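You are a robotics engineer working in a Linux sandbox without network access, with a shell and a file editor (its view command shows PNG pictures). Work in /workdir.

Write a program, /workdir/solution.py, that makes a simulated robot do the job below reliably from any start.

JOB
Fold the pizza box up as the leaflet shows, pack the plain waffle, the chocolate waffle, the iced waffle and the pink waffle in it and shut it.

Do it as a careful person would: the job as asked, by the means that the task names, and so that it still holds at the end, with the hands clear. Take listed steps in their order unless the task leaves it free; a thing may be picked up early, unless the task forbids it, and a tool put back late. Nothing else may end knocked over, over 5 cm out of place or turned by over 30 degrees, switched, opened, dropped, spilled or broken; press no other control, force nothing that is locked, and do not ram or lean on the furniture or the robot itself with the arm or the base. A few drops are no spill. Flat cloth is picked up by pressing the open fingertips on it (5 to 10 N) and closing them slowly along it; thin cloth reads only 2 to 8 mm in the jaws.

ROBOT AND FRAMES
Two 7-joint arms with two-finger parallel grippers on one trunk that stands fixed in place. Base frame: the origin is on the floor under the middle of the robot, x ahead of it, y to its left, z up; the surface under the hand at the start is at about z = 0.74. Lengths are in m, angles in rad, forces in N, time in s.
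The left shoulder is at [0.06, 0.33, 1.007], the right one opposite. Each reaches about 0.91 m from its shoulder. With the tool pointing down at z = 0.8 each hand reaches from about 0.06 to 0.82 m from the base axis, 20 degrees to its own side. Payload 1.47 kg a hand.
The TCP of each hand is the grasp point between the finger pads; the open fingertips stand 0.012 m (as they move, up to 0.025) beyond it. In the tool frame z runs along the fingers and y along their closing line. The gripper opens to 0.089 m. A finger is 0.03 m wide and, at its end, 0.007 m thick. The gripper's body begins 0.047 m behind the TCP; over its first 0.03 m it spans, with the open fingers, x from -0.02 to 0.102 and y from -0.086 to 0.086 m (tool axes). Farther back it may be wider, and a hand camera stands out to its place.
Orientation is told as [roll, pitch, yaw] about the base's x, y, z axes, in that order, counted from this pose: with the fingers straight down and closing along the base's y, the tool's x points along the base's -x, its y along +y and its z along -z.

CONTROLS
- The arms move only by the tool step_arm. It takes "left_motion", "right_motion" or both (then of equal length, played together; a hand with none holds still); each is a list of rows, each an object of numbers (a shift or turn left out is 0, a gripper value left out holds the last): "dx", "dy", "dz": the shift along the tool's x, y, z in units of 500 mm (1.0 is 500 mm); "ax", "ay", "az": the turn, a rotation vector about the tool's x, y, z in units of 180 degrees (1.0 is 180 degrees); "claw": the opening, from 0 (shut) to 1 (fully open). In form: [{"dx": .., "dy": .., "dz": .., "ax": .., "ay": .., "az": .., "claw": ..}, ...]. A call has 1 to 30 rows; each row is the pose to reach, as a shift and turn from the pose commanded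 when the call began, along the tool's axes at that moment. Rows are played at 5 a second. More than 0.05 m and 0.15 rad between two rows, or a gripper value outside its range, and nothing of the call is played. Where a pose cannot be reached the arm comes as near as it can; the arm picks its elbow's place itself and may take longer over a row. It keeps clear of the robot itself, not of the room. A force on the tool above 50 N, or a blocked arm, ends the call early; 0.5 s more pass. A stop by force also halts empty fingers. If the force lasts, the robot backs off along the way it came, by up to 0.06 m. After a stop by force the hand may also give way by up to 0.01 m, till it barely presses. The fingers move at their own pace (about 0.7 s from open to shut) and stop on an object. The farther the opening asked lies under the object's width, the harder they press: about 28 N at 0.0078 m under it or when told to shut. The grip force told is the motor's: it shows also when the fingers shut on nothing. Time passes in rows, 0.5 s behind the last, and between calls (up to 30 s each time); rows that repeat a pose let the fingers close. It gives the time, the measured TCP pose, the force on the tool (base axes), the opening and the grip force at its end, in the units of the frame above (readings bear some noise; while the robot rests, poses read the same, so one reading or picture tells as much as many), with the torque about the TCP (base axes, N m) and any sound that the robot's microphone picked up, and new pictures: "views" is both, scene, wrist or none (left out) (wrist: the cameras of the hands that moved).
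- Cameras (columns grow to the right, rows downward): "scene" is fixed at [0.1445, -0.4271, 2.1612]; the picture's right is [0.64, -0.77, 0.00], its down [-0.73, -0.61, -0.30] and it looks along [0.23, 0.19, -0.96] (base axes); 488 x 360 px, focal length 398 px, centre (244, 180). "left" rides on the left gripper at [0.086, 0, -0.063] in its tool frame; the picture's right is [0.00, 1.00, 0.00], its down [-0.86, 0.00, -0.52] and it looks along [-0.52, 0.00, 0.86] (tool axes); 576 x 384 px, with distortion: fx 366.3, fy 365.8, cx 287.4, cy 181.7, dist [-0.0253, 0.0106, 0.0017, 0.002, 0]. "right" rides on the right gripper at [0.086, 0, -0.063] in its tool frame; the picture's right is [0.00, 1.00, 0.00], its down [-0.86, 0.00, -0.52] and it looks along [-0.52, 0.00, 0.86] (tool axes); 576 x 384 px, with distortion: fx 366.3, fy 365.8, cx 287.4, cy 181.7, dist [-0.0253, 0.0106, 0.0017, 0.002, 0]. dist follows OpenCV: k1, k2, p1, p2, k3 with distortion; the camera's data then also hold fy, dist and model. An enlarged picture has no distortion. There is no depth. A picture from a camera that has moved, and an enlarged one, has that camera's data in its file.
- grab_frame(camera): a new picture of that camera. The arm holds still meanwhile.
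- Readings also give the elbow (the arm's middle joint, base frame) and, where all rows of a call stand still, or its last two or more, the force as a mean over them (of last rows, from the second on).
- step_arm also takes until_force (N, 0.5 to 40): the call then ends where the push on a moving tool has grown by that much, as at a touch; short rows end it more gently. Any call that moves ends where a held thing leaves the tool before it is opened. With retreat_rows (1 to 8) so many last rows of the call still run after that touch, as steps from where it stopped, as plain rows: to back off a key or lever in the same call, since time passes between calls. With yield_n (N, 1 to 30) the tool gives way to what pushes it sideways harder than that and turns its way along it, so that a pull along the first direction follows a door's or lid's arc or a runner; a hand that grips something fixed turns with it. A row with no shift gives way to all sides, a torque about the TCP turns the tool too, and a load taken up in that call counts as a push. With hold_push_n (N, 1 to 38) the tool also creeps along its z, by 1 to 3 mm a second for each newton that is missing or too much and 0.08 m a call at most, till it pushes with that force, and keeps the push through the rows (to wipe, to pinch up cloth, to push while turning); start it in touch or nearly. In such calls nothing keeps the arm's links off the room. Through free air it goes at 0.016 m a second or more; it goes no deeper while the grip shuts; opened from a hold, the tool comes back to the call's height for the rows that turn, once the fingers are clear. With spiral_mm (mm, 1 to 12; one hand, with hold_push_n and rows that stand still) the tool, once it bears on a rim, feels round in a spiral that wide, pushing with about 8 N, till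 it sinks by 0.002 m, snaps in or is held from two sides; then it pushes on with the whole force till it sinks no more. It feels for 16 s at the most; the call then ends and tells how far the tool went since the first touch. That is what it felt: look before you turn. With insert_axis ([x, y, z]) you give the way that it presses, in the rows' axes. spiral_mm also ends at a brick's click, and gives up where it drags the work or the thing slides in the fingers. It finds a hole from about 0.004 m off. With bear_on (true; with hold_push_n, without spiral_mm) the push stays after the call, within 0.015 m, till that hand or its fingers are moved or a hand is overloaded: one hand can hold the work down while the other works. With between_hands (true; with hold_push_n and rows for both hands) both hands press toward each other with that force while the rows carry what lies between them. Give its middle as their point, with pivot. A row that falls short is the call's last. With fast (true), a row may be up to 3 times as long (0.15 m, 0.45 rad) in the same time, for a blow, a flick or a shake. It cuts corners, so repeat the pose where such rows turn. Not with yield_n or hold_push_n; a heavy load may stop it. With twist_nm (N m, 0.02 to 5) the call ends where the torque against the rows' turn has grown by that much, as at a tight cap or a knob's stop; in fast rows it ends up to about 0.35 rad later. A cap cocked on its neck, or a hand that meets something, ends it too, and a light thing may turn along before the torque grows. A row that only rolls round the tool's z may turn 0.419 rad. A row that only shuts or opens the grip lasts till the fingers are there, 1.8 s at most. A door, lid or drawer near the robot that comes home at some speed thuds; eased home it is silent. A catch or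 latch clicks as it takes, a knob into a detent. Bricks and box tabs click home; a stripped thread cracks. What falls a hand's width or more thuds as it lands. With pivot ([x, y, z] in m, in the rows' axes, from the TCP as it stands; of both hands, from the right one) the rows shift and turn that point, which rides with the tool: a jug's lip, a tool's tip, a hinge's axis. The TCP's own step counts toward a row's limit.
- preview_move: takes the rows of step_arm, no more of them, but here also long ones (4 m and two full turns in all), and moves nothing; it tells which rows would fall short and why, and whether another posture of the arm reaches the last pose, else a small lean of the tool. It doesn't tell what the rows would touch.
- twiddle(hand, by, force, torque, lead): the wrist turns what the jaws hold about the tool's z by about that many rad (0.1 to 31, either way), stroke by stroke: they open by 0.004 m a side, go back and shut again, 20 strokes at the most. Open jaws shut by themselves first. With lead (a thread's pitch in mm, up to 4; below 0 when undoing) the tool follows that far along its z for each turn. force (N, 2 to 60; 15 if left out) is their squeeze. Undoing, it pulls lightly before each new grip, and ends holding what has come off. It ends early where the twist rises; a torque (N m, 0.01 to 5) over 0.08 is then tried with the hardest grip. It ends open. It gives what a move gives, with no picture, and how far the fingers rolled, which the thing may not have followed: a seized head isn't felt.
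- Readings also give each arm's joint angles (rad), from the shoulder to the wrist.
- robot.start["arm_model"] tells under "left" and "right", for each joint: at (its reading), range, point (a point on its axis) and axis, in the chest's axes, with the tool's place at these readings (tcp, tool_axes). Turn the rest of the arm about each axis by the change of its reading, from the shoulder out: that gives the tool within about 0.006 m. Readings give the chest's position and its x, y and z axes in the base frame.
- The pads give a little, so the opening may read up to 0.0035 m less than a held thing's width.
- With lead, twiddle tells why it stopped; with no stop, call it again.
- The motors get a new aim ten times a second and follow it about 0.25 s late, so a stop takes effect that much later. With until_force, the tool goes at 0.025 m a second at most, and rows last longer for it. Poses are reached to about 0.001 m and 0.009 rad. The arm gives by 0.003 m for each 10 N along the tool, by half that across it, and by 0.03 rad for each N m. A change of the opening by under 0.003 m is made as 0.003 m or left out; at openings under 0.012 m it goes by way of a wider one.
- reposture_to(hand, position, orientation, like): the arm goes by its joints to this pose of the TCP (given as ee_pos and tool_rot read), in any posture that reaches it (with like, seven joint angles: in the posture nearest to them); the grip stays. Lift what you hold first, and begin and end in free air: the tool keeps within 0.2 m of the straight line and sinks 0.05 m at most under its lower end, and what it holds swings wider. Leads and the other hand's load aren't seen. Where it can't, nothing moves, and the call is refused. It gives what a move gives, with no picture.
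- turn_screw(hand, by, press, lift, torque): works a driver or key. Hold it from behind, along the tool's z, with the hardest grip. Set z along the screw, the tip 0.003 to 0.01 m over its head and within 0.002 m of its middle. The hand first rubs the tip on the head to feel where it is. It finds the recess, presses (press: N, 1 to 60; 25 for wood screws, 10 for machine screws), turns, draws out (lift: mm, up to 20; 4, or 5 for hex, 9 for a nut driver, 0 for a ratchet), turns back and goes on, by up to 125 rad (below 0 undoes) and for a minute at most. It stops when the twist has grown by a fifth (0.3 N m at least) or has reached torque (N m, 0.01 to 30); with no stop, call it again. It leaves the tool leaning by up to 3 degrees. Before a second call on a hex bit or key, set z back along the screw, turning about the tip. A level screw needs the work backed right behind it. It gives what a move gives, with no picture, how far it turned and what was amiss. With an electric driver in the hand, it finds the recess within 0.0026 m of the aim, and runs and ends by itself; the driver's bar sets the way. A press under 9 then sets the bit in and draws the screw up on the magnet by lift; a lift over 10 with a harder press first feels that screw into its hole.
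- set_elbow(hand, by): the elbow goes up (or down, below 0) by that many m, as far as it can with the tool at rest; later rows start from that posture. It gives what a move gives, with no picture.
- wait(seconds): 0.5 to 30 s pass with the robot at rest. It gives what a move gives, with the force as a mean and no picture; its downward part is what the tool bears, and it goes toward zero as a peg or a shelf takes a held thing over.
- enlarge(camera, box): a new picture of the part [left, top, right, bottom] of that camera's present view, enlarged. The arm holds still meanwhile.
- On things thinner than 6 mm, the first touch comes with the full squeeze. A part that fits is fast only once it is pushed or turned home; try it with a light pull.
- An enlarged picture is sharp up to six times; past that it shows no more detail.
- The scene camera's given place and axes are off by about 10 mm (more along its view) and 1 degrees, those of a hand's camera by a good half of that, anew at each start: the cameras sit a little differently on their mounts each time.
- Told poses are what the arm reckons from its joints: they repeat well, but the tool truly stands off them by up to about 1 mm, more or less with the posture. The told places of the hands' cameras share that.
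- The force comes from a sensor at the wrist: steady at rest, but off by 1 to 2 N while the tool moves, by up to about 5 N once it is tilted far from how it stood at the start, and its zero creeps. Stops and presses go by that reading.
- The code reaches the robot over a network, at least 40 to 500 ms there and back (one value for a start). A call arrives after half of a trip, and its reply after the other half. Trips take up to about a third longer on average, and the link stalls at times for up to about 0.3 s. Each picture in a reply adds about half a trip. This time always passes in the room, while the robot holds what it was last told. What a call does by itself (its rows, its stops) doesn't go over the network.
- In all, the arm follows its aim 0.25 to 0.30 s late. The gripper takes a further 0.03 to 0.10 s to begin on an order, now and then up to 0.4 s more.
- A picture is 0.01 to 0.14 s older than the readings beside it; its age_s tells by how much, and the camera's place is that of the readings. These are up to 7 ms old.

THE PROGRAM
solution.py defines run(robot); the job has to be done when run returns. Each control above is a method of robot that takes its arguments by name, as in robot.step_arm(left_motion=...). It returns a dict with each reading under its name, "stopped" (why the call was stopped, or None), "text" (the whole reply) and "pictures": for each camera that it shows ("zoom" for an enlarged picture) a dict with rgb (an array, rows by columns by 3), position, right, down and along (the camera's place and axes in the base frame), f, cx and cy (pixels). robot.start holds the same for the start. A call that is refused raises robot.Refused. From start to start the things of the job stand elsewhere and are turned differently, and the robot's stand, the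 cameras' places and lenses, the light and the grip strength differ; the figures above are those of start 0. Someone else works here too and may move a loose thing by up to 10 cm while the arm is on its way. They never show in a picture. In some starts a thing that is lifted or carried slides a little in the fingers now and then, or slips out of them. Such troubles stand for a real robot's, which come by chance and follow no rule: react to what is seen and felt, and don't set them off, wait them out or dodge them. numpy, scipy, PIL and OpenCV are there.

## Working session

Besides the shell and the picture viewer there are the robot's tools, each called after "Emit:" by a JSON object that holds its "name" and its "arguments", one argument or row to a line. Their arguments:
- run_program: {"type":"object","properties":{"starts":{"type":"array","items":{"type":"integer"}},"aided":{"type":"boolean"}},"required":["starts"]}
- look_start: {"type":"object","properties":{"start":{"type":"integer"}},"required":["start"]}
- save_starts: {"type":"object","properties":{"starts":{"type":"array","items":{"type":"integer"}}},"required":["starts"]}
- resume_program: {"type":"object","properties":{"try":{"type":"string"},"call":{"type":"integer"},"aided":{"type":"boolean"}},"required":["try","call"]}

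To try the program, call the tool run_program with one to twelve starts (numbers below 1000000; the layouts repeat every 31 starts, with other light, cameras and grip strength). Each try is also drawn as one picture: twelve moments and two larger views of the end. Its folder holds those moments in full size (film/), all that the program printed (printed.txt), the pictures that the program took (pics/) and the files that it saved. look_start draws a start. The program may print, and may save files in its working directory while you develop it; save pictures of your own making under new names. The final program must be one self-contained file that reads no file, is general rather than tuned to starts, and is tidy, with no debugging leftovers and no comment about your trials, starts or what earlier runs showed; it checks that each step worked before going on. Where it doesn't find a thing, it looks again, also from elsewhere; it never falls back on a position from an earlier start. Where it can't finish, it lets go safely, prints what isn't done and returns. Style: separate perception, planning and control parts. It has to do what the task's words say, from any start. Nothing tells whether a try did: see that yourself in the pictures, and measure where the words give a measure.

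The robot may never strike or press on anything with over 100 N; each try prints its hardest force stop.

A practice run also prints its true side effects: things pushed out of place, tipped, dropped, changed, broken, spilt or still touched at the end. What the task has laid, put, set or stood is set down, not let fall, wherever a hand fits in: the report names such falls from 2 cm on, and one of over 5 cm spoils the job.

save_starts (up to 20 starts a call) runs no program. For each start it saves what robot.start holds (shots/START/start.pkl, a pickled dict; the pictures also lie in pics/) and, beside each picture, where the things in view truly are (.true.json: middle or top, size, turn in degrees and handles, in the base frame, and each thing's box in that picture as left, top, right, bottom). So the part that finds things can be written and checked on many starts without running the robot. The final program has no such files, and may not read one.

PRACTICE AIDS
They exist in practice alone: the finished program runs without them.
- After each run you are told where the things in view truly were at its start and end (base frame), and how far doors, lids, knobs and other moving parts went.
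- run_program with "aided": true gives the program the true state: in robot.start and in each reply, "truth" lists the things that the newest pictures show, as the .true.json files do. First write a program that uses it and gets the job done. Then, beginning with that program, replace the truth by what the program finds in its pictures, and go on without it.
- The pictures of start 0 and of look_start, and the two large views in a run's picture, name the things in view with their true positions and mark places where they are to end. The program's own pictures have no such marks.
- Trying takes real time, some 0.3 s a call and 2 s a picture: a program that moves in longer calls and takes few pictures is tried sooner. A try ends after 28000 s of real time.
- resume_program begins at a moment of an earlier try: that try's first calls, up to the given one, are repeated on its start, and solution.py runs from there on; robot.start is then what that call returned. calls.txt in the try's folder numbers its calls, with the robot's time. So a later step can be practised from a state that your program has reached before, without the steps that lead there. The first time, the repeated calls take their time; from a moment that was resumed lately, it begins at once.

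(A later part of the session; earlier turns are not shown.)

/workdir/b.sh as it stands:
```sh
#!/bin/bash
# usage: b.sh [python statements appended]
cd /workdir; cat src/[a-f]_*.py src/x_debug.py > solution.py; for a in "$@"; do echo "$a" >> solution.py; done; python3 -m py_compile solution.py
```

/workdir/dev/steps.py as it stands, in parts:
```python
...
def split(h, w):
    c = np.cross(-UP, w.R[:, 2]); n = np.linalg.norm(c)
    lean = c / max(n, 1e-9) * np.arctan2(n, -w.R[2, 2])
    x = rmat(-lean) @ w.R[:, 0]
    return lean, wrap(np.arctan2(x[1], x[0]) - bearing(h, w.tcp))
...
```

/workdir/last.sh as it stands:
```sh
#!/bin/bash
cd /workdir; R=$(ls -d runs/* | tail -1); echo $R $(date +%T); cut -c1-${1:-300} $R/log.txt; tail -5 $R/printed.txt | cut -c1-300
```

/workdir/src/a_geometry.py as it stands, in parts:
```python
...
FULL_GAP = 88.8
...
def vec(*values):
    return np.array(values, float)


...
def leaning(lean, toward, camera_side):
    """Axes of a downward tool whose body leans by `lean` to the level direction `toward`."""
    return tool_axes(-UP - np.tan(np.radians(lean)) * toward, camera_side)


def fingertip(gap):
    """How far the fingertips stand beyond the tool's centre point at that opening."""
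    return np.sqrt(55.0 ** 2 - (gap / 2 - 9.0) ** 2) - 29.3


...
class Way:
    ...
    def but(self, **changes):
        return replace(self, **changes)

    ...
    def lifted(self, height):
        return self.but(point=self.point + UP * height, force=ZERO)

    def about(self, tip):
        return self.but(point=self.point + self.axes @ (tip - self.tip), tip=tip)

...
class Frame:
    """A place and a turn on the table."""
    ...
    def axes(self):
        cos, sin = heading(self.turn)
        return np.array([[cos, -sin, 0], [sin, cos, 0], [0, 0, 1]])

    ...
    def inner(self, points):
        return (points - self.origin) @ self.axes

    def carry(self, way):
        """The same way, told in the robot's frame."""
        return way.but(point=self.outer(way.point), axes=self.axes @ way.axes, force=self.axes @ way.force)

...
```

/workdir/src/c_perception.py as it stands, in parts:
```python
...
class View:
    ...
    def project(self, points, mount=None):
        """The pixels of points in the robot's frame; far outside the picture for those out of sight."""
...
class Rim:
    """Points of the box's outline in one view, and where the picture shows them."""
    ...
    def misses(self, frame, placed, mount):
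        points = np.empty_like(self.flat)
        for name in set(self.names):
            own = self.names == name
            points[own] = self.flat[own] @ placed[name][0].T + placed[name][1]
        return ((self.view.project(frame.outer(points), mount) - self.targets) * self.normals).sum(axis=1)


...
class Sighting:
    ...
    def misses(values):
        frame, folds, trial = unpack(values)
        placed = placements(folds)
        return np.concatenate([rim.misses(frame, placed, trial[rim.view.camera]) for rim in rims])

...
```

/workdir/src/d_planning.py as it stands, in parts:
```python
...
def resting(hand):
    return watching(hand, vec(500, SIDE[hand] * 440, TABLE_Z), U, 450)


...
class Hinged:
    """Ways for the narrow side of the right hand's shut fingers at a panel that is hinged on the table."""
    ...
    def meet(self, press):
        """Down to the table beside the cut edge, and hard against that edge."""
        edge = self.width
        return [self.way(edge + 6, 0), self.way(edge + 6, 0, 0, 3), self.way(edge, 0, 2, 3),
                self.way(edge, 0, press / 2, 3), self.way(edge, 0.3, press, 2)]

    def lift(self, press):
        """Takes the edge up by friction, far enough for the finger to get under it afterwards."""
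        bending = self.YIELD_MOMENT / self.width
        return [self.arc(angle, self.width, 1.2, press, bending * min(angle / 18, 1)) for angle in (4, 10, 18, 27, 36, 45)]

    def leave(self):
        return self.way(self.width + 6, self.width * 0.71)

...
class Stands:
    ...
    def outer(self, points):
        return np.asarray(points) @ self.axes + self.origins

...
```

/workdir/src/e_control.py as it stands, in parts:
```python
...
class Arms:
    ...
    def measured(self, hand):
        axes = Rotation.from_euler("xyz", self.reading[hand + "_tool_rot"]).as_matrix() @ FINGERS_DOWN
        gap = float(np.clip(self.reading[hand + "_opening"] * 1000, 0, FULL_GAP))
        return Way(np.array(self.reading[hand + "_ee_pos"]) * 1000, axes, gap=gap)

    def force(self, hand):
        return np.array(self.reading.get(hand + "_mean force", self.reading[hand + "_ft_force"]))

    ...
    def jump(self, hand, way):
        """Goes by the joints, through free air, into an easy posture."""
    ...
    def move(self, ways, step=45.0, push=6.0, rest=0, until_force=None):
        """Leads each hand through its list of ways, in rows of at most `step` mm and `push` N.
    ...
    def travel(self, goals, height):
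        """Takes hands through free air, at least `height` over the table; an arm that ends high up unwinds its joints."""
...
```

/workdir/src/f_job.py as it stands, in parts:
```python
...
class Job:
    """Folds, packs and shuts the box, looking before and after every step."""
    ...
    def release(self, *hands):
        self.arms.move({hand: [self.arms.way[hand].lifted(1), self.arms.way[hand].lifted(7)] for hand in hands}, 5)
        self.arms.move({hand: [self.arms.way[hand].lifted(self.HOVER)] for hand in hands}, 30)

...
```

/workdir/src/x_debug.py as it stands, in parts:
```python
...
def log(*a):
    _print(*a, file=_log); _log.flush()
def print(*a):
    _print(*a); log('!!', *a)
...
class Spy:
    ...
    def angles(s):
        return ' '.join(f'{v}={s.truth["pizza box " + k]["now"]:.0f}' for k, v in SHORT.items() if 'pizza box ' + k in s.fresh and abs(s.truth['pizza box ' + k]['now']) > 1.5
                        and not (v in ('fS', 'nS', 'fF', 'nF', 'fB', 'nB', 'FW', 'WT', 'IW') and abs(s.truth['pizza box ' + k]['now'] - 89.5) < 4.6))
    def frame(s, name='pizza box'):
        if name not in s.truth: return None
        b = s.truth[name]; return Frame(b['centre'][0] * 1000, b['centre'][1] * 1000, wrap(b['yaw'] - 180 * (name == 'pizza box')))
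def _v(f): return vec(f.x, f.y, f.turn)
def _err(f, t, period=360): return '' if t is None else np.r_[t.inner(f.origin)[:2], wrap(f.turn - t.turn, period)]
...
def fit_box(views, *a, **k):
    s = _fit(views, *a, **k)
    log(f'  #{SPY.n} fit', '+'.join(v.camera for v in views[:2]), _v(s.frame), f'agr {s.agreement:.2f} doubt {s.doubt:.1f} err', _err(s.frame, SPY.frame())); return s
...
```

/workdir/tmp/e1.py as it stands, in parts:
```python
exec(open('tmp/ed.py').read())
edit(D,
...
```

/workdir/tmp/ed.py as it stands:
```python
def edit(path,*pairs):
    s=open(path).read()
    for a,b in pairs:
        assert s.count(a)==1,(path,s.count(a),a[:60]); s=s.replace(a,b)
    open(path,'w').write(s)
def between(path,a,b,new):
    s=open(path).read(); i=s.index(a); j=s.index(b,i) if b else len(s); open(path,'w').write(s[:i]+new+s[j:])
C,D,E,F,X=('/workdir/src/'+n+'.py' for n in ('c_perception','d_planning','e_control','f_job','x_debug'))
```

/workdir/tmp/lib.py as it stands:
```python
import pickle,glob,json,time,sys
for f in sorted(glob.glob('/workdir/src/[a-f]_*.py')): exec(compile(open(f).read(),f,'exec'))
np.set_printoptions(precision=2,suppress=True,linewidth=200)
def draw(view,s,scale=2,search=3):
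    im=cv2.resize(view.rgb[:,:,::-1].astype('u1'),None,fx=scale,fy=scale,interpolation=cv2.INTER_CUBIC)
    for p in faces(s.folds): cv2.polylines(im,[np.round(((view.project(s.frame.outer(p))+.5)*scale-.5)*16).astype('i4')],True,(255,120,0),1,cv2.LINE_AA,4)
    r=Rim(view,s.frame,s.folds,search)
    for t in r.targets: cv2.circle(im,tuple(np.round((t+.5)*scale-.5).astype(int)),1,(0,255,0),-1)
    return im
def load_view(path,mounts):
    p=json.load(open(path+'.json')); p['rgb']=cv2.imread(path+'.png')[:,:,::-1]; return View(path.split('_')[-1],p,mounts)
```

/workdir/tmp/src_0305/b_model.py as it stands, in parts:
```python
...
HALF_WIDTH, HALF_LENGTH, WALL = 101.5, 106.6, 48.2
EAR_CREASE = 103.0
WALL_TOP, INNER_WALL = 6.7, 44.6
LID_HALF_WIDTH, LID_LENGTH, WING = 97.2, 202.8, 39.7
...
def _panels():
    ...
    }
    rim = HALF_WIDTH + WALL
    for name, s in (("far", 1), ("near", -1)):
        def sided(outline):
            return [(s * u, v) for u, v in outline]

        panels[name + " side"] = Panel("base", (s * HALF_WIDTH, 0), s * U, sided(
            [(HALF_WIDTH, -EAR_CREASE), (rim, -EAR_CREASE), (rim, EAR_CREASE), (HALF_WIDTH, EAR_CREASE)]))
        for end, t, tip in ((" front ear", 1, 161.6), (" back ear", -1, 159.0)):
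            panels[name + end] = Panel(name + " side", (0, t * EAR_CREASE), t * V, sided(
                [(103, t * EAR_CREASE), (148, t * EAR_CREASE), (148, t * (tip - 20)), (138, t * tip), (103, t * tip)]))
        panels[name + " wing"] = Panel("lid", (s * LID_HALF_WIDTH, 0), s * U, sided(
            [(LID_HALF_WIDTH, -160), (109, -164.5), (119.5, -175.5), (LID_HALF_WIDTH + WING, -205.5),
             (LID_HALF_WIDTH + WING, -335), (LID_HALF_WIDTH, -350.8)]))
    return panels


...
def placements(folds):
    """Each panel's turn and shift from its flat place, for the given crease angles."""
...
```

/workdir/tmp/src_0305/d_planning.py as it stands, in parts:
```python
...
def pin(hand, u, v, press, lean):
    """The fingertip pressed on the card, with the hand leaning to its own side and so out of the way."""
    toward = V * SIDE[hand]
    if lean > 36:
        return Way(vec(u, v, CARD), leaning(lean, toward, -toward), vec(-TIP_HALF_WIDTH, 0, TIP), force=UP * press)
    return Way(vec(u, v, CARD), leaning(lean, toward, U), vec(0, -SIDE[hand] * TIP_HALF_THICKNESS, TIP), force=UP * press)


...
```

```bash
cd /workdir; grep -il "pad" dev/* tmp/*.py 2>/dev/null; cat > tmp/t_pad.py <<'EOF'
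class Padded(Hinged):
    def __init__(self, crease, outward, width, lean):
        self.crease, self.outward, self.width = vec(*crease, 0), outward, width
        self.axes = leaning(lean, outward, -V)
        self.tip = vec(0, np.sign(outward @ self.axes[:, 1]) * FULL_GAP / 2, fingertip(FULL_GAP))
    def way(self, *a): return Hinged.way(self, *a).but(gap=FULL_GAP)
def run(robot):
    global SPY
    SPY = Spy(robot); SPY.truth.update({t['name']: t for t in robot.start['truth']})
    job = Job(SPY); A = job.arms
    try:
        job.box = SPY.frame(); log(_v(job.box))
        for hand in ("right", "left"): A.jump(hand, resting(hand))
        grip = job.box.carry(pin('left', 0, 60, 25, 36))
        job.travel(left=grip.lifted(70)); job.press('left', grip)
        for s in (-1, 1):
          h = Padded((s * HALF_WIDTH, -10), s * U, WALL, 4)
          for press in (7, 10, 14):
            job.travel(right=job.box.carry(h.way(WALL + 8, 70)))
            A.move({'right': [job.box.carry(h.way(WALL + 8, 5))]}, 30)
            for tag, ways, step in (('meet', h.meet(press), 4), ('l1', h.lift(press)[:2], 3), ('l2', h.lift(press)[2:3], 3), ('l3', h.lift(press)[3:], 3)):
                ways = [job.box.carry(w) for w in ways]
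                A.move({'right': ways, 'left': [grip.but(force=grip.force - 0.65 * w.force * (1, 1, 0)) for w in ways]}, step, push=3, rest=1)
                SPY.grab_frame(camera='scene'); log(s, press, tag, A.force('right'), job.box.inner(A.measured('right').about(h.tip).point), A.reading['right_opening'], _err(SPY.frame(), job.box), SPY.angles())
            A.move({'right': [job.box.carry(h.leave()), job.box.carry(h.way(WALL + 8, 70))], 'left': [grip]}, 8)
            SPY.grab_frame(camera='scene'); log('   left', SPY.angles())
            if SPY.truth['pizza box ' + ('right' if s < 0 else 'left') + ' side']['now'] > 10: break
        job.release('left')
    except Exception:
        log(_tb.format_exc()[-900:])
EOF
./b.sh "$(cat tmp/t_pad.py)"
```

```text
dev/base.py
dev/e3.py
dev/steps.py
```

Emit:
{"name": "run_program", "arguments": {
  "starts": [21],
  "aided": true
}}

```text
start 21: the program ran to its end; ended at 121 s after 79 calls; force stops 0; side effects: none; picture: runs/073_start21/film.png
truly, at the start (base frame, m): pizza box middle [0.503, -0.113, 0.741], turned 180.0 degrees; plain waffle middle [0.554, 0.261, 0.757], turned 6.0 degrees; pizza box inside top [0.503, -0.115, 0.743], turned 180.0 degrees; chocolate waffle middle [0.466, 0.256, 0.757], turned 1.0 degrees; iced waffle middle [0.547, 0.386, 0.757], turned -1.0 degrees; pink waffle middle [0.459, 0.381, 0.757], turned 5.0 degrees; pizza box right front ear middle [0.378, 0.02, 0.741], turned to -0.0 degrees (shut 90.0, open 0.0); waffle board middle [0.506, 0.321, 0.744], turned 3.0 degrees; pizza box right side middle [0.378, -0.113, 0.741], turned to 0.0 degrees (shut 90.0, open 0.0); pizza box front wall middle [0.503, 0.018, 0.741], turned to -0.0 degrees (shut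 90.0, open 0.0); pizza box wall top middle [0.503, 0.045, 0.741], turned to 0.0 degrees (shut 90.0, open 0.0); pizza box inner wall middle [0.503, 0.072, 0.741], turned to 0.0 degrees (shut 90.0, open 0.0); pizza box right back ear middle [0.378, -0.243, 0.741], turned to 0.0 degrees (shut 90.0, open 0.0); pizza box back wall middle [0.503, -0.244, 0.741], turned to -0.0 degrees (shut 90.0, open 0.0); pizza box left front ear middle [0.629, 0.02, 0.741], turned to -0.0 degrees (shut 90.0, open 0.0); pizza box left side middle [0.629, -0.113, 0.741], turned to 0.0 degrees (shut 90.0, open 0.0)
truly, at the end (base frame, m): pizza box middle [0.502, -0.113, 0.742], turned 180.0 degrees; plain waffle middle [0.554, 0.261, 0.757], turned 6.0 degrees; pizza box inside top [0.502, -0.115, 0.743], turned 180.0 degrees; chocolate waffle middle [0.466, 0.256, 0.757], turned 1.0 degrees; iced waffle middle [0.547, 0.386, 0.757], turned -1.0 degrees; pink waffle middle [0.459, 0.381, 0.757], turned 5.0 degrees; pizza box left side middle [0.626, -0.114, 0.749], turned to 18.5 degrees (shut 90.0, open 0.0); pizza box front wall middle [0.503, 0.018, 0.742], turned to 0.0 degrees (shut 90.0, open 0.0); pizza box wall top middle [0.503, 0.045, 0.742], turned to -0.0 degrees (shut 90.0, open 0.0); pizza box left back ear middle [0.625, -0.244, 0.749], turned to 0.0 degrees (shut 90.0, open 0.0); pizza box inner wall middle [0.503, 0.072, 0.742], turned to -0.0 degrees (shut 90.0, open 0.0); pizza box left front ear middle [0.627, 0.018, 0.749], turned to 0.0 degrees (shut 90.0, open 0.0); pizza box right front ear middle [0.378, 0.02, 0.743], turned to 0.0 degrees (shut 90.0, open 0.0); pizza box right side middle [0.376, -0.112, 0.743], turned to 3.7 degrees (shut 90.0, open 0.0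); pizza box back wall middle [0.501, -0.244, 0.741], turned to -0.0 degrees (shut 90.0, open 0.0); pizza box right back ear middle [0.376, -0.242, 0.743], turned to 0.0 degrees (shut 90.0, open 0.0)
truly, parts that move: pizza box right front ear turns from 90 (shut) to 0 (open) degrees: -0 at the start, -0 to -0 on the way, 0 at the end; pizza box right side turns from 90 (shut) to 0 (open) degrees: 0 at the start, 0 to 19 on the way, 3.7 at the end; pizza box front wall turns from 90 (shut) to 0 (open) degrees: -0 at the start, -0 to -0 on the way, 0 at the end; pizza box wall top turns from 90 (shut) to 0 (open) degrees: 0 at the start, 0 to 0 on the way, -0 at the end; pizza box inner wall turns from 90 (shut) to 0 (open) degrees: 0 at the start, 0 to 0 on the way, -0 at the end; pizza box right back ear turns from 90 (shut) to 0 (open) degrees: 0 at the start, 0 to 0 on the way, 0 at the end; pizza box back wall turns from 90 (shut) to 0 (open) degrees: -0 at the start, -0 to -0 on the way, -0 at the end; pizza box left front ear turns from 90 (shut) to 0 (open) degrees: -0 at the start, -0 to -0 on the way, 0 at the end
```

```bash
cd /workdir; ./last.sh 250
```

```text
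runs/073_start21 04:22:01
[ 503. -113.    0.]
  #5 press left 25 [-0.4  0.3 25.3]
-1 7 meet [-5.3 -0.2  0.2] [-148.   -10.3   -0.7] 0.0889 [1. 0. 0.] 
-1 7 l1 [ 0.  -0.1  0.1] [-143.6   -9.5   11.1] 0.0889 [1. 0. 0.] 
-1 7 l2 [ 0.   0.1 -0.1] [-141.4   -9.9   18.3] 0.0889 [1. 0. 0.] 
-1 7 l3 [ 0.2 -0.1  0.1] [-130.1   -9.8   36.4] 0.0889 [0. 0. 0.] 
   left 
-1 10 meet [-7.3  0.1 -0.6] [-148.   -10.2   -0.4] 0.0889 [0. 0. 0.] 
-1 10 l1 [0.4 0.1 0.1] [-141.9   -9.8   11.4] 0.0889 [1. 0. 0.] 
-1 10 l2 [0. 0. 0.] [-139.1  -10.    18.7] 0.0889 [0. 0. 0.] 
-1 10 l3 [-0.1 -0.2 -0.1] [-129.1   -9.8   36. ] 0.0889 [0. 0. 0.] 
   left 
-1 14 meet [-11.2   0.7  -0.5] [-148.2  -10.5   -0.2] 0.0893 [1. 0. 0.] 
-1 14 l1 [-11.6  -1.   -1.3] [-146.8  -11.     8.5] 0.0893 [1. 0. 0.] nS=11
-1 14 l2 [-11.9  -0.4  -2. ] [-144.4  -10.7   16. ] 0.0893 [1. 0. 0.] nS=19
-1 14 l3 [ 0.1  0.1 -0.2] [-127.7  -10.3   35.5] 0.0889 [0. 0. 0.] nS=4
   left nS=4
1 7 meet [ 8.7 -0.1  1.5] [149.4 -10.1   0. ] 0.0893 [0. 0. 0.] nS=4
1 7 l1 [ 7.9 -0.1 -2.5] [148.5 -10.5   8.4] 0.0889 [0. 0. 0.] fS=10 nS=4
1 7 l2 [ 0.2 -0.2 -0.1] [143.3  -8.4  16.4] 0.0889 [0. 0. 0.] nS=4
1 7 l3 [ 0.   0.  -0.1] [129.8  -7.7  32.4] 0.0889 [0. 0. 0.] nS=4
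   left nS=4
1 10 meet [10.3 -0.4  2.4] [149.2 -10.3   0.1] 0.0893 [0. 0. 0.] nS=4
1 10 l1 [10.  -1.2 -2. ] [147.8 -10.5   8.6] 0.0893 [0. 0. 0.] fS=10 nS=4
1 10 l2 [ 0.   0.  -0.1] [141.2  -6.7  14.5] 0.0889 [0. 0. 0.] nS=4
1 10 l3 [ 0.3 -0.1  0. ] [127.8  -7.4  29.9] 0.0889 [0. 0. 0.] nS=4
   left nS=4
1 14 meet [14.8  0.2  2.1] [148.6 -10.7   0.1] 0.0893 [0. 0. 0.] nS=4
1 14 l1 [13.4 -0.9 -1.5] [147.2 -10.9   7.5] 0.0893 [-1.  0.  0.] fS=9 nS=4
1 14 l2 [13.5 -0.7 -2.2] [145.3 -10.9  14.2] 0.0893 [-1.  0.  0.] fS=17 nS=4
1 14 l3 [12.8 -1.5  4. ] [134.  -11.1  33.1] 0.0893 [-1.  0.  0.] fS=44 nS=4
   left fS=18 nS=4
```

```bash
cd /workdir; grep -E "^(204|205|206|207) " runs/068_start0/joints.txt | sed 's/| [^|]*|/|/' ; grep -E "^(184|185|186|187) " runs/068_start21/joints.txt | sed 's/| [^|]*|/|/'; grep -n -i "pad" dev/steps.py | head -5; awk '/== 4 call/{p=1} p' runs/068_start9/log.txt | cut -c1-150 | head -30
```

```text
204 step_arm 441 | [515, -488, 775] [-0.9, 0.6, 0.5, 1.9, -0.0, 0.9, -0.8] gap 2.8 sq 25.1 F [1, -2, 2]
205 step_arm 448 | [418, -230, 1018] [-0.6, -0.7, 1.1, 2.3, -0.1, 1.2, 0.0] gap 3.2 sq 24.7 F [-1, -1, 3]
206 step_arm 449 | [404, -193, 1015] [-0.7, -0.7, 1.2, 2.3, -0.1, 1.3, 0.1] gap 3.2 sq 24.5 F [1, 0, -2]
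207 step_arm 454 | [509, -472, 777] [-0.6, 0.3, 0.3, 2.3, -0.4, 0.5, -0.3] gap 2.8 sq 24.9 F [0, -1, 3]
184 step_arm 432 | [563, -438, 776] [-0.9, 0.7, 0.7, 1.9, -0.2, 0.9, -0.5] gap 2.7 sq 24.4 F [0, -1, 3]
185 step_arm 439 | [496, -172, 1019] [-0.3, 0.3, 1.1, 1.8, -0.8, 1.7, 0.7] gap 2.7 sq 24.7 F [0, -1, 4]
186 step_arm 441 | [486, -133, 1016] [-0.1, 0.4, 1.0, 1.7, -0.9, 1.8, 0.8] gap 2.7 sq 25.4 F [0, 0, 3]
187 step_arm 446 | [560, -421, 778] [-0.6, 0.5, 0.5, 2.1, -0.6, 0.6, 0.0] gap 2.7 sq 25.6 F [1, 0, 4]
122:    """the -v finger's pad edge (edge=0) or back edge at (u, v, z)"""
== 4 call 161 t=341 fF=84 nF=85 fB=-39 nB=-39
  #163 fit left [519.  -59.8   0.3] agr 0.66 doubt 0.4 err [0.  2.2 0.3]
  #165 press right 36 [ 1.2  0.3 27. ]
  #166 fit left [518.9 -59.8   0.3] agr 0.76 doubt 0.3 err [-0.1  2.2  0.3]
  play front wall form 0 margin [29.]
    #169 [-0. 18.  2.] [-1. 16.  1.] [  0. -13.  30.] [ 0.1 -2.2 -0.3] fF=84 nF=85 fB=-39 nB=-39
    #170 [ 0. 15. 12.] [-1. 14. 11.] [  0. -11.  29.] [ 0.1 -2.2 -0.3] fF=84 nF=85 fB=-39 nB=-39 WT=20 IW=34
    #172 [ 0.  3. -2.] [-0.  0.  0.] [ 1. -2. 28.] [ 0.1 -2.2 -0.3] fF=84 nF=85 fB=-39 nB=-39 WT=5 IW=12
    #173 [0. 3. 2.] [-1. -0.  1.] [ 0. -2. 28.] [ 0.1 -2.2 -0.3] fF=84 nF=85 fB=-39 nB=-39 WT=5 IW=12
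    #174 [ 0.  9. 20.] [-1. -0.  1.] [ 0. -5. 29.] [ 0.1 -2.2 -0.3] fF=84 nF=85 fB=-39 nB=-39 WT=5 IW=12
    #175 [-0.  0. 13.] [-0.  0.  0.] [ 1. -0. 28.] [ 0.1 -2.2 -0.3] fF=84 nF=85 fB=-39 nB=-39 WT=5 IW=12
    #176 [ 0. -6.  1.] [-0. -0.  2.] [ 1.  4. 27.] [ 0.1 -2.2 -0.3] fF=84 nF=85 fB=-39 nB=-39 WT=5 IW=12
    #177 [  0. -23.  -6.] [ 0. -1.  2.] [-1. 11. 29.] [ 0.1 -4.2 -0.3] fF=84 nF=85 fB=-39 nB=-39 WT=5 IW=12
    #179 [ 0.  0. 20.] [ 0.  0. -0.] [-1. -3. 30.] [-0.9 -4.2 -0.3] fF=84 nF=85 fB=-39 nB=-39 WT=5 IW=12
  #184 fit left [518.5 -61.8   0.2] agr 0.49 doubt 1.0 err [0.5 2.2 0.2]
  took front wall False 15 | fF=84 nF=85 fB=-39 nB=-39
  #186 fit left [518.8 -61.1   0.2] agr 0.54 doubt 1.1 err [0.8 2.9 0.2]
  #188 press right 36 [ 1.1 -0.  26.9]
  #189 fit left [518.3 -56.7   0.3] agr 0.63 doubt 0.5 err [0.3 7.3 0.3]
  play front wall form 0 margin [29.]
    #192 [-0. 18.  2.] [-1.  7.  1.] [  0. -12.  29.] [-0.3 -7.3 -0.3] fF=84 nF=85 fB=-39 nB=-39 WT=6 IW=13
    #193 [-0. 15. 12.] [1. 5. 2.] [  0. -10.  29.] [-0.3 -6.3 -0.3] fF=84 nF=85 fB=-39 nB=-39 FW=10 WT=17 IW=29
!! trying again: the edge of the front wall slipped off the finger
   #198 jump
  #200 fit right [518.1 -61.7   0.3] agr 0.66 doubt 0.5 err [0.1 1.3 0.3]
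  slide [518.1 -61.7   0.3] [521. -20.   0.] pinch
  #203 press right 0 [-0.5 -0.3  0.1]
  #210 fit right [519.5 -19.8   0.1] agr 0.67 doubt 0.7 err [0.5 1.2 0.1]
  #212 fit left [519.9 -18.9  -0.1] agr 0.54 doubt 1.0 err [ 0.9  2.1 -0.1]
  #214 press right 36 [ 0.1  0.6 29.7]
```

```bash
cd /workdir; cat > tmp/bias.py <<'EOF'
import re,glob,sys,numpy as np,collections
np.set_printoptions(precision=1,suppress=True)
D=collections.defaultdict(list)
for f in sum((glob.glob(f'runs/{p}*/log.txt') for p in sys.argv[1:]),[]):
    st=-1; pin=False
    for l in open(f):
        m=re.match(r'== (\d+)',l)
        if m: st=int(m[1])
        m=re.search(r'fit (\S+) .*agr ([\d.]+) doubt ([\d.]+) err \[(.*)\]',l)
        if m and (pin or st<0 or st>11): D[st,m[1]].append([*map(float,m[4].split()),float(m[2]),float(m[3])])
        pin=' press ' in l and ' 0 [' not in l
for k in sorted(D): a=np.array(D[k]); print(k,len(a),a.mean(0),a[:,:3].std(0),np.abs(a[:,:3]).max(0))
EOF
python3 tmp/bias.py 067 068 063
```

```text
(-1, 'scene+right') 9 [ 0.   1.4 -0.1  0.9  0.2] [0.6 0.3 0.2] [1.  1.7 0.4]
(0, 'right') 21 [0.3 1.3 0.1 0.7 0.6] [0.5 0.7 0.3] [1.2 2.3 0.5]
(1, 'right') 7 [0.2 0.8 0.  0.7 0.6] [0.3 0.8 0.2] [0.6 1.8 0.4]
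(2, 'left') 7 [ 0.2  2.1 -0.1  0.7  0.3] [0.7 0.5 0.3] [1.3 2.7 0.5]
(3, 'left') 7 [ 0.2  2.  -0.   0.7  0.3] [0.5 0.5 0.3] [1.2 2.8 0.5]
(4, 'left') 11 [0.  4.1 0.1 0.7 0.4] [0.5 2.8 0.2] [1.1 8.1 0.4]
(5, 'right') 6 [0.2 0.5 0.1 0.6 0.7] [0.5 0.6 0.2] [0.8 1.6 0.5]
(6, 'right') 6 [0.4 0.  0.1 0.6 0.7] [0.4 0.4 0.2] [1.  0.5 0.4]
(7, 'right') 6 [ 0.2 -0.9  0.2  0.7  0.8] [0.7 0.5 0.2] [0.9 1.8 0.5]
(8, 'right') 6 [ 0.4 -0.   0.1  0.6  0.8] [0.3 0.8 0.2] [1.  1.3 0.5]
(9, 'right') 24 [ 0.2 -0.3  0.   0.6  0.8] [0.5 0.6 0.3] [1.  1.3 0.6]
(10, 'right') 5 [0.2 0.  0.1 0.6 1. ] [0.3 0.6 0.4] [0.6 1.2 0.6]
(11, 'right') 1 [ 0.7 -0.6 -0.5  0.6  0.8] [0. 0. 0.] [0.7 0.6 0.5]
(12, 'right') 2 [ 0.5 -0.8 -0.2  0.7  1.2] [0.  0.2 0.1] [0.5 1.  0.2]
```

```bash
cd /workdir; ls runs/068_start9/pics | tr '\n' ' ' | cut -c1-900; grep -n "fit" runs/068_start9/log.txt | head -22 | cut -c1-100
```

```text
000_left.json 000_left.png 000_right.json 000_right.png 000_scene.json 000_scene.png 004_scene.json 004_scene.png 006_left.json 006_left.png 007_right.json 007_right.png 009_left.json 009_left.png 010_right.json 010_right.png 013_left.json 013_left.png 014_right.json 014_right.png 015_scene.json 015_scene.png 019_left.json 019_left.png 021_left.json 021_left.png 024_left.json 024_left.png 029_right.json 029_right.png 032_right.json 032_right.png 034_right.json 034_right.png 037_scene.json 037_scene.png 040_right.json 040_right.png 044_right.json 044_right.png 056_right.json 056_right.png 059_right.json 059_right.png 063_right.json 063_right.png 075_right.json 075_right.png 088_right.json 088_right.png 091_right.json 091_right.png 094_right.json 094_right.png 106_right.json 106_right.png 108_right.json 108_right.png 112_right.json 112_right.png 127_right.json 127_right.png 130_right.json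 
2:  #30 fit scene+right [ 609.6 -247.5    4.9] agr 0.95 doubt 0.2 err [-0.3  1.5 -0.1]
4:  #32 fit right [ 609.5 -246.6    4.9] agr 0.76 doubt 0.5 err [-0.3  2.5 -0.1]
6:  #35 fit right [ 609.6 -247.8    4.9] agr 0.75 doubt 0.5 err [-0.3  1.3 -0.1]
10:  #44 fit right [ 610.3 -245.6    5. ] agr 0.81 doubt 0.4 err [ 0.7  4.4 -0. ]
11:  #46 fit right [ 610.2 -246.4    4.9] agr 0.76 doubt 0.4 err [ 0.6  3.5 -0.1]
13:  #49 fit right [ 610.4 -247.6    4.9] agr 0.75 doubt 0.7 err [ 0.6  2.3 -0.1]
17:  #58 fit right [ 611.5 -245.4    4.9] agr 0.78 doubt 0.4 err [ 0.9  4.6 -0.1]
21:  #69 fit right [ 556.7 -239.6    2.7] agr 0.81 doubt 0.4 err [-0.2  3.4 -0.3]
22:  #71 fit right [ 556.5 -240.1    2.7] agr 0.75 doubt 0.5 err [-0.3  2.9 -0.3]
24:  #74 fit right [ 556.5 -240.9    2.6] agr 0.72 doubt 0.7 err [-0.4  2.1 -0.4]
28:  #83 fit right [ 557.8 -239.6    2.6] agr 0.78 doubt 0.4 err [ 0.   4.4 -0.4]
29:  #85 fit right [ 557.7 -240.1    2.6] agr 0.74 doubt 0.5 err [-0.1  3.9 -0.4]
31:  #88 fit right [ 557.7 -241.7    2.6] agr 0.69 doubt 0.6 err [-0.1  2.3 -0.4]
36:  #101 fit right [ 557.6 -240.8    2.8] agr 0.72 doubt 0.6 err [-0.2  3.2 -0.2]
39:  #103 fit right [ 557.8 -240.7    2.8] agr 0.72 doubt 0.6 err [-0.   3.4 -0.2]
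41:  #106 fit right [ 557.8 -242.2    2.8] agr 0.69 doubt 0.6 err [-0.1  1.8 -0.2]
46:  #119 fit right [ 556.7 -242.4    2.6] agr 0.64 doubt 0.6 err [-0.2  0.6 -0.4]
49:  #121 fit left [ 556.7 -240.7    2.5] agr 0.74 doubt 0.3 err [-0.2  2.3 -0.5]
51:  #124 fit left [ 556.6 -240.9    2.5] agr 0.78 doubt 0.3 err [-0.3  2.1 -0.5]
53:  #135 fit left [ 556.3 -240.9    2.5] agr 0.78 doubt 0.3 err [-0.6  2.1  0.5]
58:  #145 fit right [520.1 -58.7   0.1] agr 0.75 doubt 0.5 err [0.1 3.3 0.1]
59:  #147 fit left [520.2 -60.1   0.2] agr 0.70 doubt 0.3 err [0.2 1.9 0.2]
```

```bash
cd /workdir; cat > tmp/res.py <<'EOF'
exec(open('tmp/lib.py').read())
import collections
R=collections.defaultdict(list)
for run in sys.argv[1:]:
    st=pickle.load(open(f'runs/{run}/state_0.pkl','rb')); mounts=st['mounts']; fr=Frame(*st['box'])
    P=[p[:-4] for p in sorted(glob.glob(f'runs/{run}/pics/*.png')) if 'scene' not in p][:14]
    print(run,{k:np.round(v,2).tolist() for k,v in mounts.items() if k!='scene'})
    for p in P:
        v=load_view(p,mounts); r=Rim(v,fr,{},3)
        if not len(r.flat): continue
        m=r.misses(fr,placements({}),None)
        J=np.column_stack([((v.project(fr.outer(r.flat+d))-v.project(fr.outer(r.flat)))*r.normals).sum(1) for d in (U,V)])
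        s=np.linalg.norm(J,axis=1); d=np.round(np.degrees(np.arctan2(J[:,1],J[:,0]))/45).astype(int)%8
        for n,k,e,z in zip(r.names,d,-m/s,r.flat[:,2]):
            if k%2==0: R[n,('+u','+v','-u','-v')[k//2],int(z)].append(e)
for k in sorted(R):
    if len(R[k])>25: print(k,len(R[k]),round(float(np.median(R[k])),2),round(float(np.std(R[k])),2))
EOF
python3 tmp/res.py 068_start9 068_start21 068_start0 068_start6
```

```text
068_start9 {'left': [4.17, 1.74, 6.22, -0.18, -0.16, 0.37], 'right': [2.34, -1.22, 6.93, -0.66, -0.02, -0.13]}
068_start21 {'left': [-2.73, 2.63, -7.7, -0.09, 0.07, -0.03], 'right': [-0.31, 0.74, -0.49, 0.56, -0.03, -0.16]}
068_start0 {'left': [-0.32, -0.83, 16.48, 0.03, -0.05, -0.02], 'right': [2.0, -4.56, -4.09, -0.36, 0.37, -0.09]}
068_start6 {'left': [-2.3, -0.89, 4.0, -0.15, -0.41, 0.63], 'right': [-3.1, 1.09, 6.68, -1.52, -0.48, -0.1]}
('far back ear', '+u', 3) 210 -0.18 0.34
('far back ear', '-v', 3) 164 1.01 0.58
('far front ear', '+u', 3) 198 -0.14 0.38
('far front ear', '+v', 0) 55 -0.0 0.36
('far front ear', '+v', 3) 132 0.41 0.81
('far side', '+u', 3) 1419 -0.05 0.31
('far wing', '+u', 3) 519 0.2 0.35
('far wing', '-v', 3) 116 1.43 0.93
('flap', '+u', 3) 95 0.76 0.63
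('flap', '-u', 3) 76 1.07 0.54
('flap', '-v', 3) 361 1.5 1.1
('inner wall', '+u', 3) 214 -0.01 0.38
('inner wall', '+v', 0) 366 0.08 0.43
('inner wall', '+v', 3) 533 0.28 0.88
('inner wall', '-u', 0) 118 -0.34 0.5
('inner wall', '-u', 3) 106 -0.02 0.18
('lid', '-v', 3) 28 0.99 1.64
('near back ear', '-u', 0) 35 -0.14 0.44
('near back ear', '-u', 3) 150 -0.11 0.31
('near back ear', '-v', 3) 160 0.68 0.48
('near front ear', '+v', 0) 56 0.17 0.25
('near front ear', '+v', 3) 142 0.82 0.76
('near front ear', '-u', 0) 64 -0.31 0.53
('near front ear', '-u', 3) 159 -0.24 0.25
('near side', '-u', 0) 290 -0.08 0.42
('near side', '-u', 3) 925 0.0 0.27
('near wing', '-u', 0) 147 0.23 0.41
('near wing', '-u', 3) 247 0.16 0.38
('near wing', '-v', 3) 94 1.11 0.82
```

```bash
cd /workdir; python3 - <<'EOF'
exec(open('tmp/ed.py').read())
edit('src/b_model.py',('WALL_TOP, INNER_WALL = 6.7, 44.6','WALL_TOP, INNER_WALL = 6.7, 46.3'),('(" front ear", 1, 161.6)','(" front ear", 1, 163.6)'))
EOF
cat > tmp/res2.py <<'EOF'
exec(open('tmp/lib.py').read())
import collections,re
R=collections.defaultdict(list)
for run in sys.argv[1:]:
    st=pickle.load(open(f'runs/{run}/state_0.pkl','rb')); mounts=st['mounts']; f0=Frame(*st['box'])
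    e=[float(x) for x in re.search(r'err \[(.*)\]',open(f'runs/{run}/log.txt').read())[1].split()]; T=Frame(*(f0.origin-f0.axes@vec(e[0],e[1],0))[:2],f0.turn-e[2])
    P=[p[:-4] for p in sorted(glob.glob(f'runs/{run}/pics/*.png'))]; n=[i for i,p in enumerate(P) if 'scene' in p][3]
    Vs=[load_view(p,mounts) for p in P[:n+1]]
    s=fit_box(Vs,f0,{},(),tuple(mounts),(5,3,2)); fr=s.frame
    print(run,T.inner(fr.origin)[:2],round(s.agreement,3),{k:np.round(v,1).tolist() for k,v in mounts.items() if k!='scene'},[T.inner(fit_box([load_view(p,mounts)],fr,{}).frame.origin)[:2] for p in P[n+1:n+3]])
    for v in Vs:
        r=Rim(v,fr,{},3)
        if not len(r.flat) or v.camera=='scene': continue
        m=r.misses(fr,placements({}),None)
        J=np.column_stack([((v.project(fr.outer(r.flat+d))-v.project(fr.outer(r.flat)))*r.normals).sum(1) for d in (U,V)])
        s=np.linalg.norm(J,axis=1); d=np.round(np.degrees(np.arctan2(J[:,1],J[:,0]))/45).astype(int)%8
        for n,k,e,z in zip(r.names,d,-m/s,r.flat[:,2]):
            if k%2==0: R[n.replace('near ','').replace('far ',''),('u','+v','u','-v')[k//2],int(z)].append(e)
for k in sorted(R):
    if len(R[k])>25: print(k,len(R[k]),round(float(np.median(R[k])),2),round(float(np.std(R[k])),2))
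EOF
python3 tmp/res2.py 068_start9 068_start21 068_start0 068_start6
```

```text
068_start9 [-0.29  0.48] 0.965 {'left': [4.9, 1.5, 6.1, -0.2, -0.3, 0.4], 'right': [0.8, -1.2, 6.5, -0.6, 0.2, -0.1]} [array([-0.16,  0.78]), array([-0.14,  0.91])]
068_start21 [ 1.05 -0.01] 0.923 {'left': [-2.9, 2.8, -7.8, -0.1, 0.1, -0.0], 'right': [-0.3, 1.0, -0.7, 0.6, -0.0, -0.1]} [array([ 1.07, -0.13]), array([ 1.11, -0.18])]
068_start0 [-0.81  0.35] 0.85 {'left': [0.7, -0.9, 16.3, 0.1, -0.2, -0.0], 'right': [2.8, -4.1, -4.3, -0.3, 0.3, -0.1]} [array([ 5.8 , 25.72]), array([ 5.89, 23.85])]
068_start6 [-0.2  -0.27] 0.948 {'left': [-1.9, -1.2, 4.2, -0.2, -0.5, 0.6], 'right': [-4.1, 1.3, 6.2, -1.5, -0.3, -0.1]} [array([-0.06,  5.67]), array([-0.18,  2.02])]
('back ear', '-v', 3) 320 -0.24 0.41
('back ear', 'u', 0) 35 -0.23 0.37
('back ear', 'u', 3) 360 -0.16 0.27
('flap', '-v', 3) 363 0.45 0.54
('flap', 'u', 3) 169 0.59 0.39
('front ear', '+v', 0) 111 -0.31 0.31
('front ear', '+v', 3) 273 0.02 0.52
('front ear', 'u', 0) 72 -0.28 0.48
('front ear', 'u', 3) 410 -0.12 0.35
('inner wall', '+v', 0) 362 -0.17 0.46
('inner wall', '+v', 3) 528 0.14 0.54
('inner wall', 'u', 0) 123 -0.25 0.47
('inner wall', 'u', 3) 336 0.06 0.32
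('lid', '-v', 3) 28 0.15 1.39
('lid', 'u', 3) 35 0.54 0.78
('side', 'u', 0) 288 -0.08 0.4
('side', 'u', 3) 2347 0.02 0.29
('wing', '-v', 3) 210 0.25 0.44
('wing', 'u', 0) 146 0.19 0.35
('wing', 'u', 3) 767 0.25 0.33
```

```bash
cd /workdir; for r in 068_start0 068_start21 068_start6 063_start9; do awk '/== 4 call/{p=1} /== 5 call/{p=0} p' runs/$r/log.txt | grep -E "^    #|click" | sed 's/f[SFB]=[-0-9]* //g; s/n[SFB]=[-0-9]* *//g' | cut -c1-110; done; awk '/== 1 call/{p=1} /== 2 call/{p=0} p' runs/068_start21/log.txt | cut -c1-120
```

```text
    #127 [ 0. 18.  2.] [ 1. 15.  0.] [  1. -12.  29.] [ 0.9 -2.   0.2] 
    #128 [-0. 15. 12.] [ 1. 12. 10.] [ -0. -10.  29.] [ 0.9 -2.   0.2] WT=18 IW=39
    #130 [-0.  2. -2.] [ 1.  3. -0.] [ 1. -2. 29.] [ 0.9 -2.   0.2] FW=26 WT=16 IW=32
    #131 [-0.  3.  2.] [2. 1. 2.] [ 1. -2. 29.] [ 0.9 -2.   0.2] WT=15 IW=30
    #132 [-0.  9. 20.] [ 1.  4. 16.] [ 1. -6. 28.] [ 0.9 -2.   0.2] WT=28 IW=37
    #133 [ 0.  0. 13.] [-1.  3. 18.] [ 1. -0. 27.] [ 0.9 -2.   0.2] WT=74 IW=30
    #134 [ 0. -6.  1.] [ 0. -4.  6.] [ 1.  4. 29.] [ 0.9 -2.   0.2] WT=97 IW=60
    #135 [  0. -23.  -6.] [ -1. -19.   1.] [ 1. 15. 27.] [ 0.9 -2.   0.2] WT=73 IW=107
   #136 note: heard: click, click
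    #137 [ 0.  0. 20.] [ 2. -2. 16.] [ 1. -1. 26.] [ 0.9 -2.   0.2] 
    #108 [ 0. 18.  2.] [ 0. 17.  2.] [  0. -13.  31.] [ 0.1 -1.7 -0.4] 
    #109 [ 0. 15. 12.] [-0. 14. 13.] [  1. -10.  30.] [ 0.1 -1.7 -0.4] WT=13 IW=45
    #111 [ 0.  3. -2.] [-1.  3. -1.] [ 1. -2. 30.] [ 0.1 -1.7 -0.4] FW=26 WT=13 IW=38
    #112 [0. 3. 2.] [0. 1. 3.] [ 1. -2. 30.] [ 0.1 -1.7 -0.4] WT=12 IW=36
    #113 [-0.  9. 20.] [ 0.  7. 18.] [ 2. -6. 30.] [ 0.1 -1.7 -0.4] WT=24 IW=41
    #114 [ 0.  0. 13.] [ 1. -2.  9.] [ 1. -1. 30.] [-0.9 -1.7 -0.4] IW=36
    #115 [-0. -6.  1.] [-0. -4.  4.] [ 0.  3. 30.] [-0.9 -1.7 -0.4] WT=97 IW=62
    #116 [  0. -23.  -6.] [  0. -20.  -3.] [ 2. 14. 28.] [ 0.1 -1.7 -0.4] WT=72 IW=108
   #118 note: heard: click, click
    #118 [ 0.  0. 20.] [ 0. -1. 18.] [ 1. -1. 29.] [ 0.1 -1.7 -0.4] 
    #143 [ 0. 18.  2.] [-1. 17.  0.] [ -0. -12.  28.] [-0.6 -2.  -0. ] 
    #144 [ 0. 15. 12.] [-1. 12. 11.] [  1. -11.  28.] [-0.6 -2.  -0. ] WT=20 IW=40
    #146 [-0.  2. -2.] [-0.  3. -0.] [ 0. -2. 28.] [-0.6 -2.  -0. ] FW=28 WT=16 IW=30
    #147 [-0.  3.  2.] [0. 1. 3.] [-0. -2. 28.] [-0.6 -2.  -0. ] WT=16 IW=32
    #148 [ 0.  9. 20.] [ 0.  4. 15.] [ 0. -6. 29.] [-0.6 -2.  -0. ] WT=26 IW=38
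    #149 [ 0.  0. 13.] [-0.  0. 14.] [ 2. -1. 27.] [-0.6 -2.  -0. ] IW=30
    #150 [-0. -6.  1.] [-1. -4.  6.] [ 1.  4. 28.] [-0.6 -2.  -0. ] WT=97 IW=60
    #151 [  0. -23.  -6.] [  0. -16.   3.] [ 1. 15. 27.] [-0.8 -0.6 -0. ] WT=73 IW=107
   #152 note: heard: click, click
    #153 [ 0.  0. 20.] [-0.  0. 18.] [ 1. -0. 28.] [-0.8 -0.6 -0. ] 
    #124 [-0. 18.  2.] [ 1. 17. -0.] [ -0. -12.  27.] [ 0.2 -2.4 -0.2] 
    #125 [-0. 15. 12.] [-2. 13. 12.] [  0. -10.  26.] [ 0.2 -2.4 -0.2] WT=16 IW=40
    #127 [ 0.  2. -2.] [-0.  3.  0.] [-0. -1. 25.] [ 0.2 -2.4 -0.2] FW=25 WT=15 IW=34
    #128 [-0.  3.  2.] [0. 1. 4.] [ 1. -2. 24.] [ 0.2 -2.4 -0.2] FW=89 WT=14 IW=33
    #129 [ 0.  9. 20.] [ 1.  5. 15.] [ 1. -6. 25.] [ 0.2 -2.4 -0.2] FW=91 WT=26 IW=39
    #130 [-0.  0. 13.] [-1. -1. 12.] [ 1.  0. 25.] [ 0.2 -2.4 -0.2] FW=90 WT=89 IW=32
    #131 [-0. -6.  1.] [-0. -5.  6.] [ 1.  4. 25.] [ 0.2 -2.4 -0.2] FW=89 WT=97 IW=62
    #132 [ -0. -23.  -6.] [ -1. -18.   2.] [-1. 14. 25.] [ 0.3  0.6 -0.2] FW=90 WT=73 IW=107
   #133 note: heard: click, click
    #134 [ 0.  0. 20.] [ 0. -1. 16.] [ 0. -1. 24.] [ 0.3  0.6 -0.2] FW=89 WT=86 IW=93
== 1 call 49 t=110 nF=-40 nB=-40
  #51 fit right [ 504.5 -111.7    0.1] agr 0.75 doubt 0.5 err [0.5 1.3 0.1]
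  #53 press left 30 [-0.  -1.2 26.1]
  #54 fit right [ 504.5 -112.8    0.1] agr 0.71 doubt 0.6 err [0.5 0.2 0.1]
  play far side form 0 margin [35.3]
    #57 [20. -0.  2.] [18. -1.  4.] [-13.  -2.  27.] [-0.5 -0.2 -0.1] nF=-40 nB=-40
    #58 [19.  0.  9.] [17. -1.  8.] [-13.  -2.  27.] [-0.5 -0.2 -0.1] fS=44 nF=-40 nB=-40
    #62 [ 6. -0. 25.] [ 6. -3. 25.] [-3. -2. 25.] [-1.5 -0.2 -0.1] fS=162 fF=-79 nF=-40 fB=-79 nB=-40
  #67 fit right [ 503.9 -111.7    0. ] agr 0.70 doubt 0.6 err [0.9 1.3 0. ]
  took far side True 90 | fF=-40 nF=-40 fB=-40 nB=-40
```

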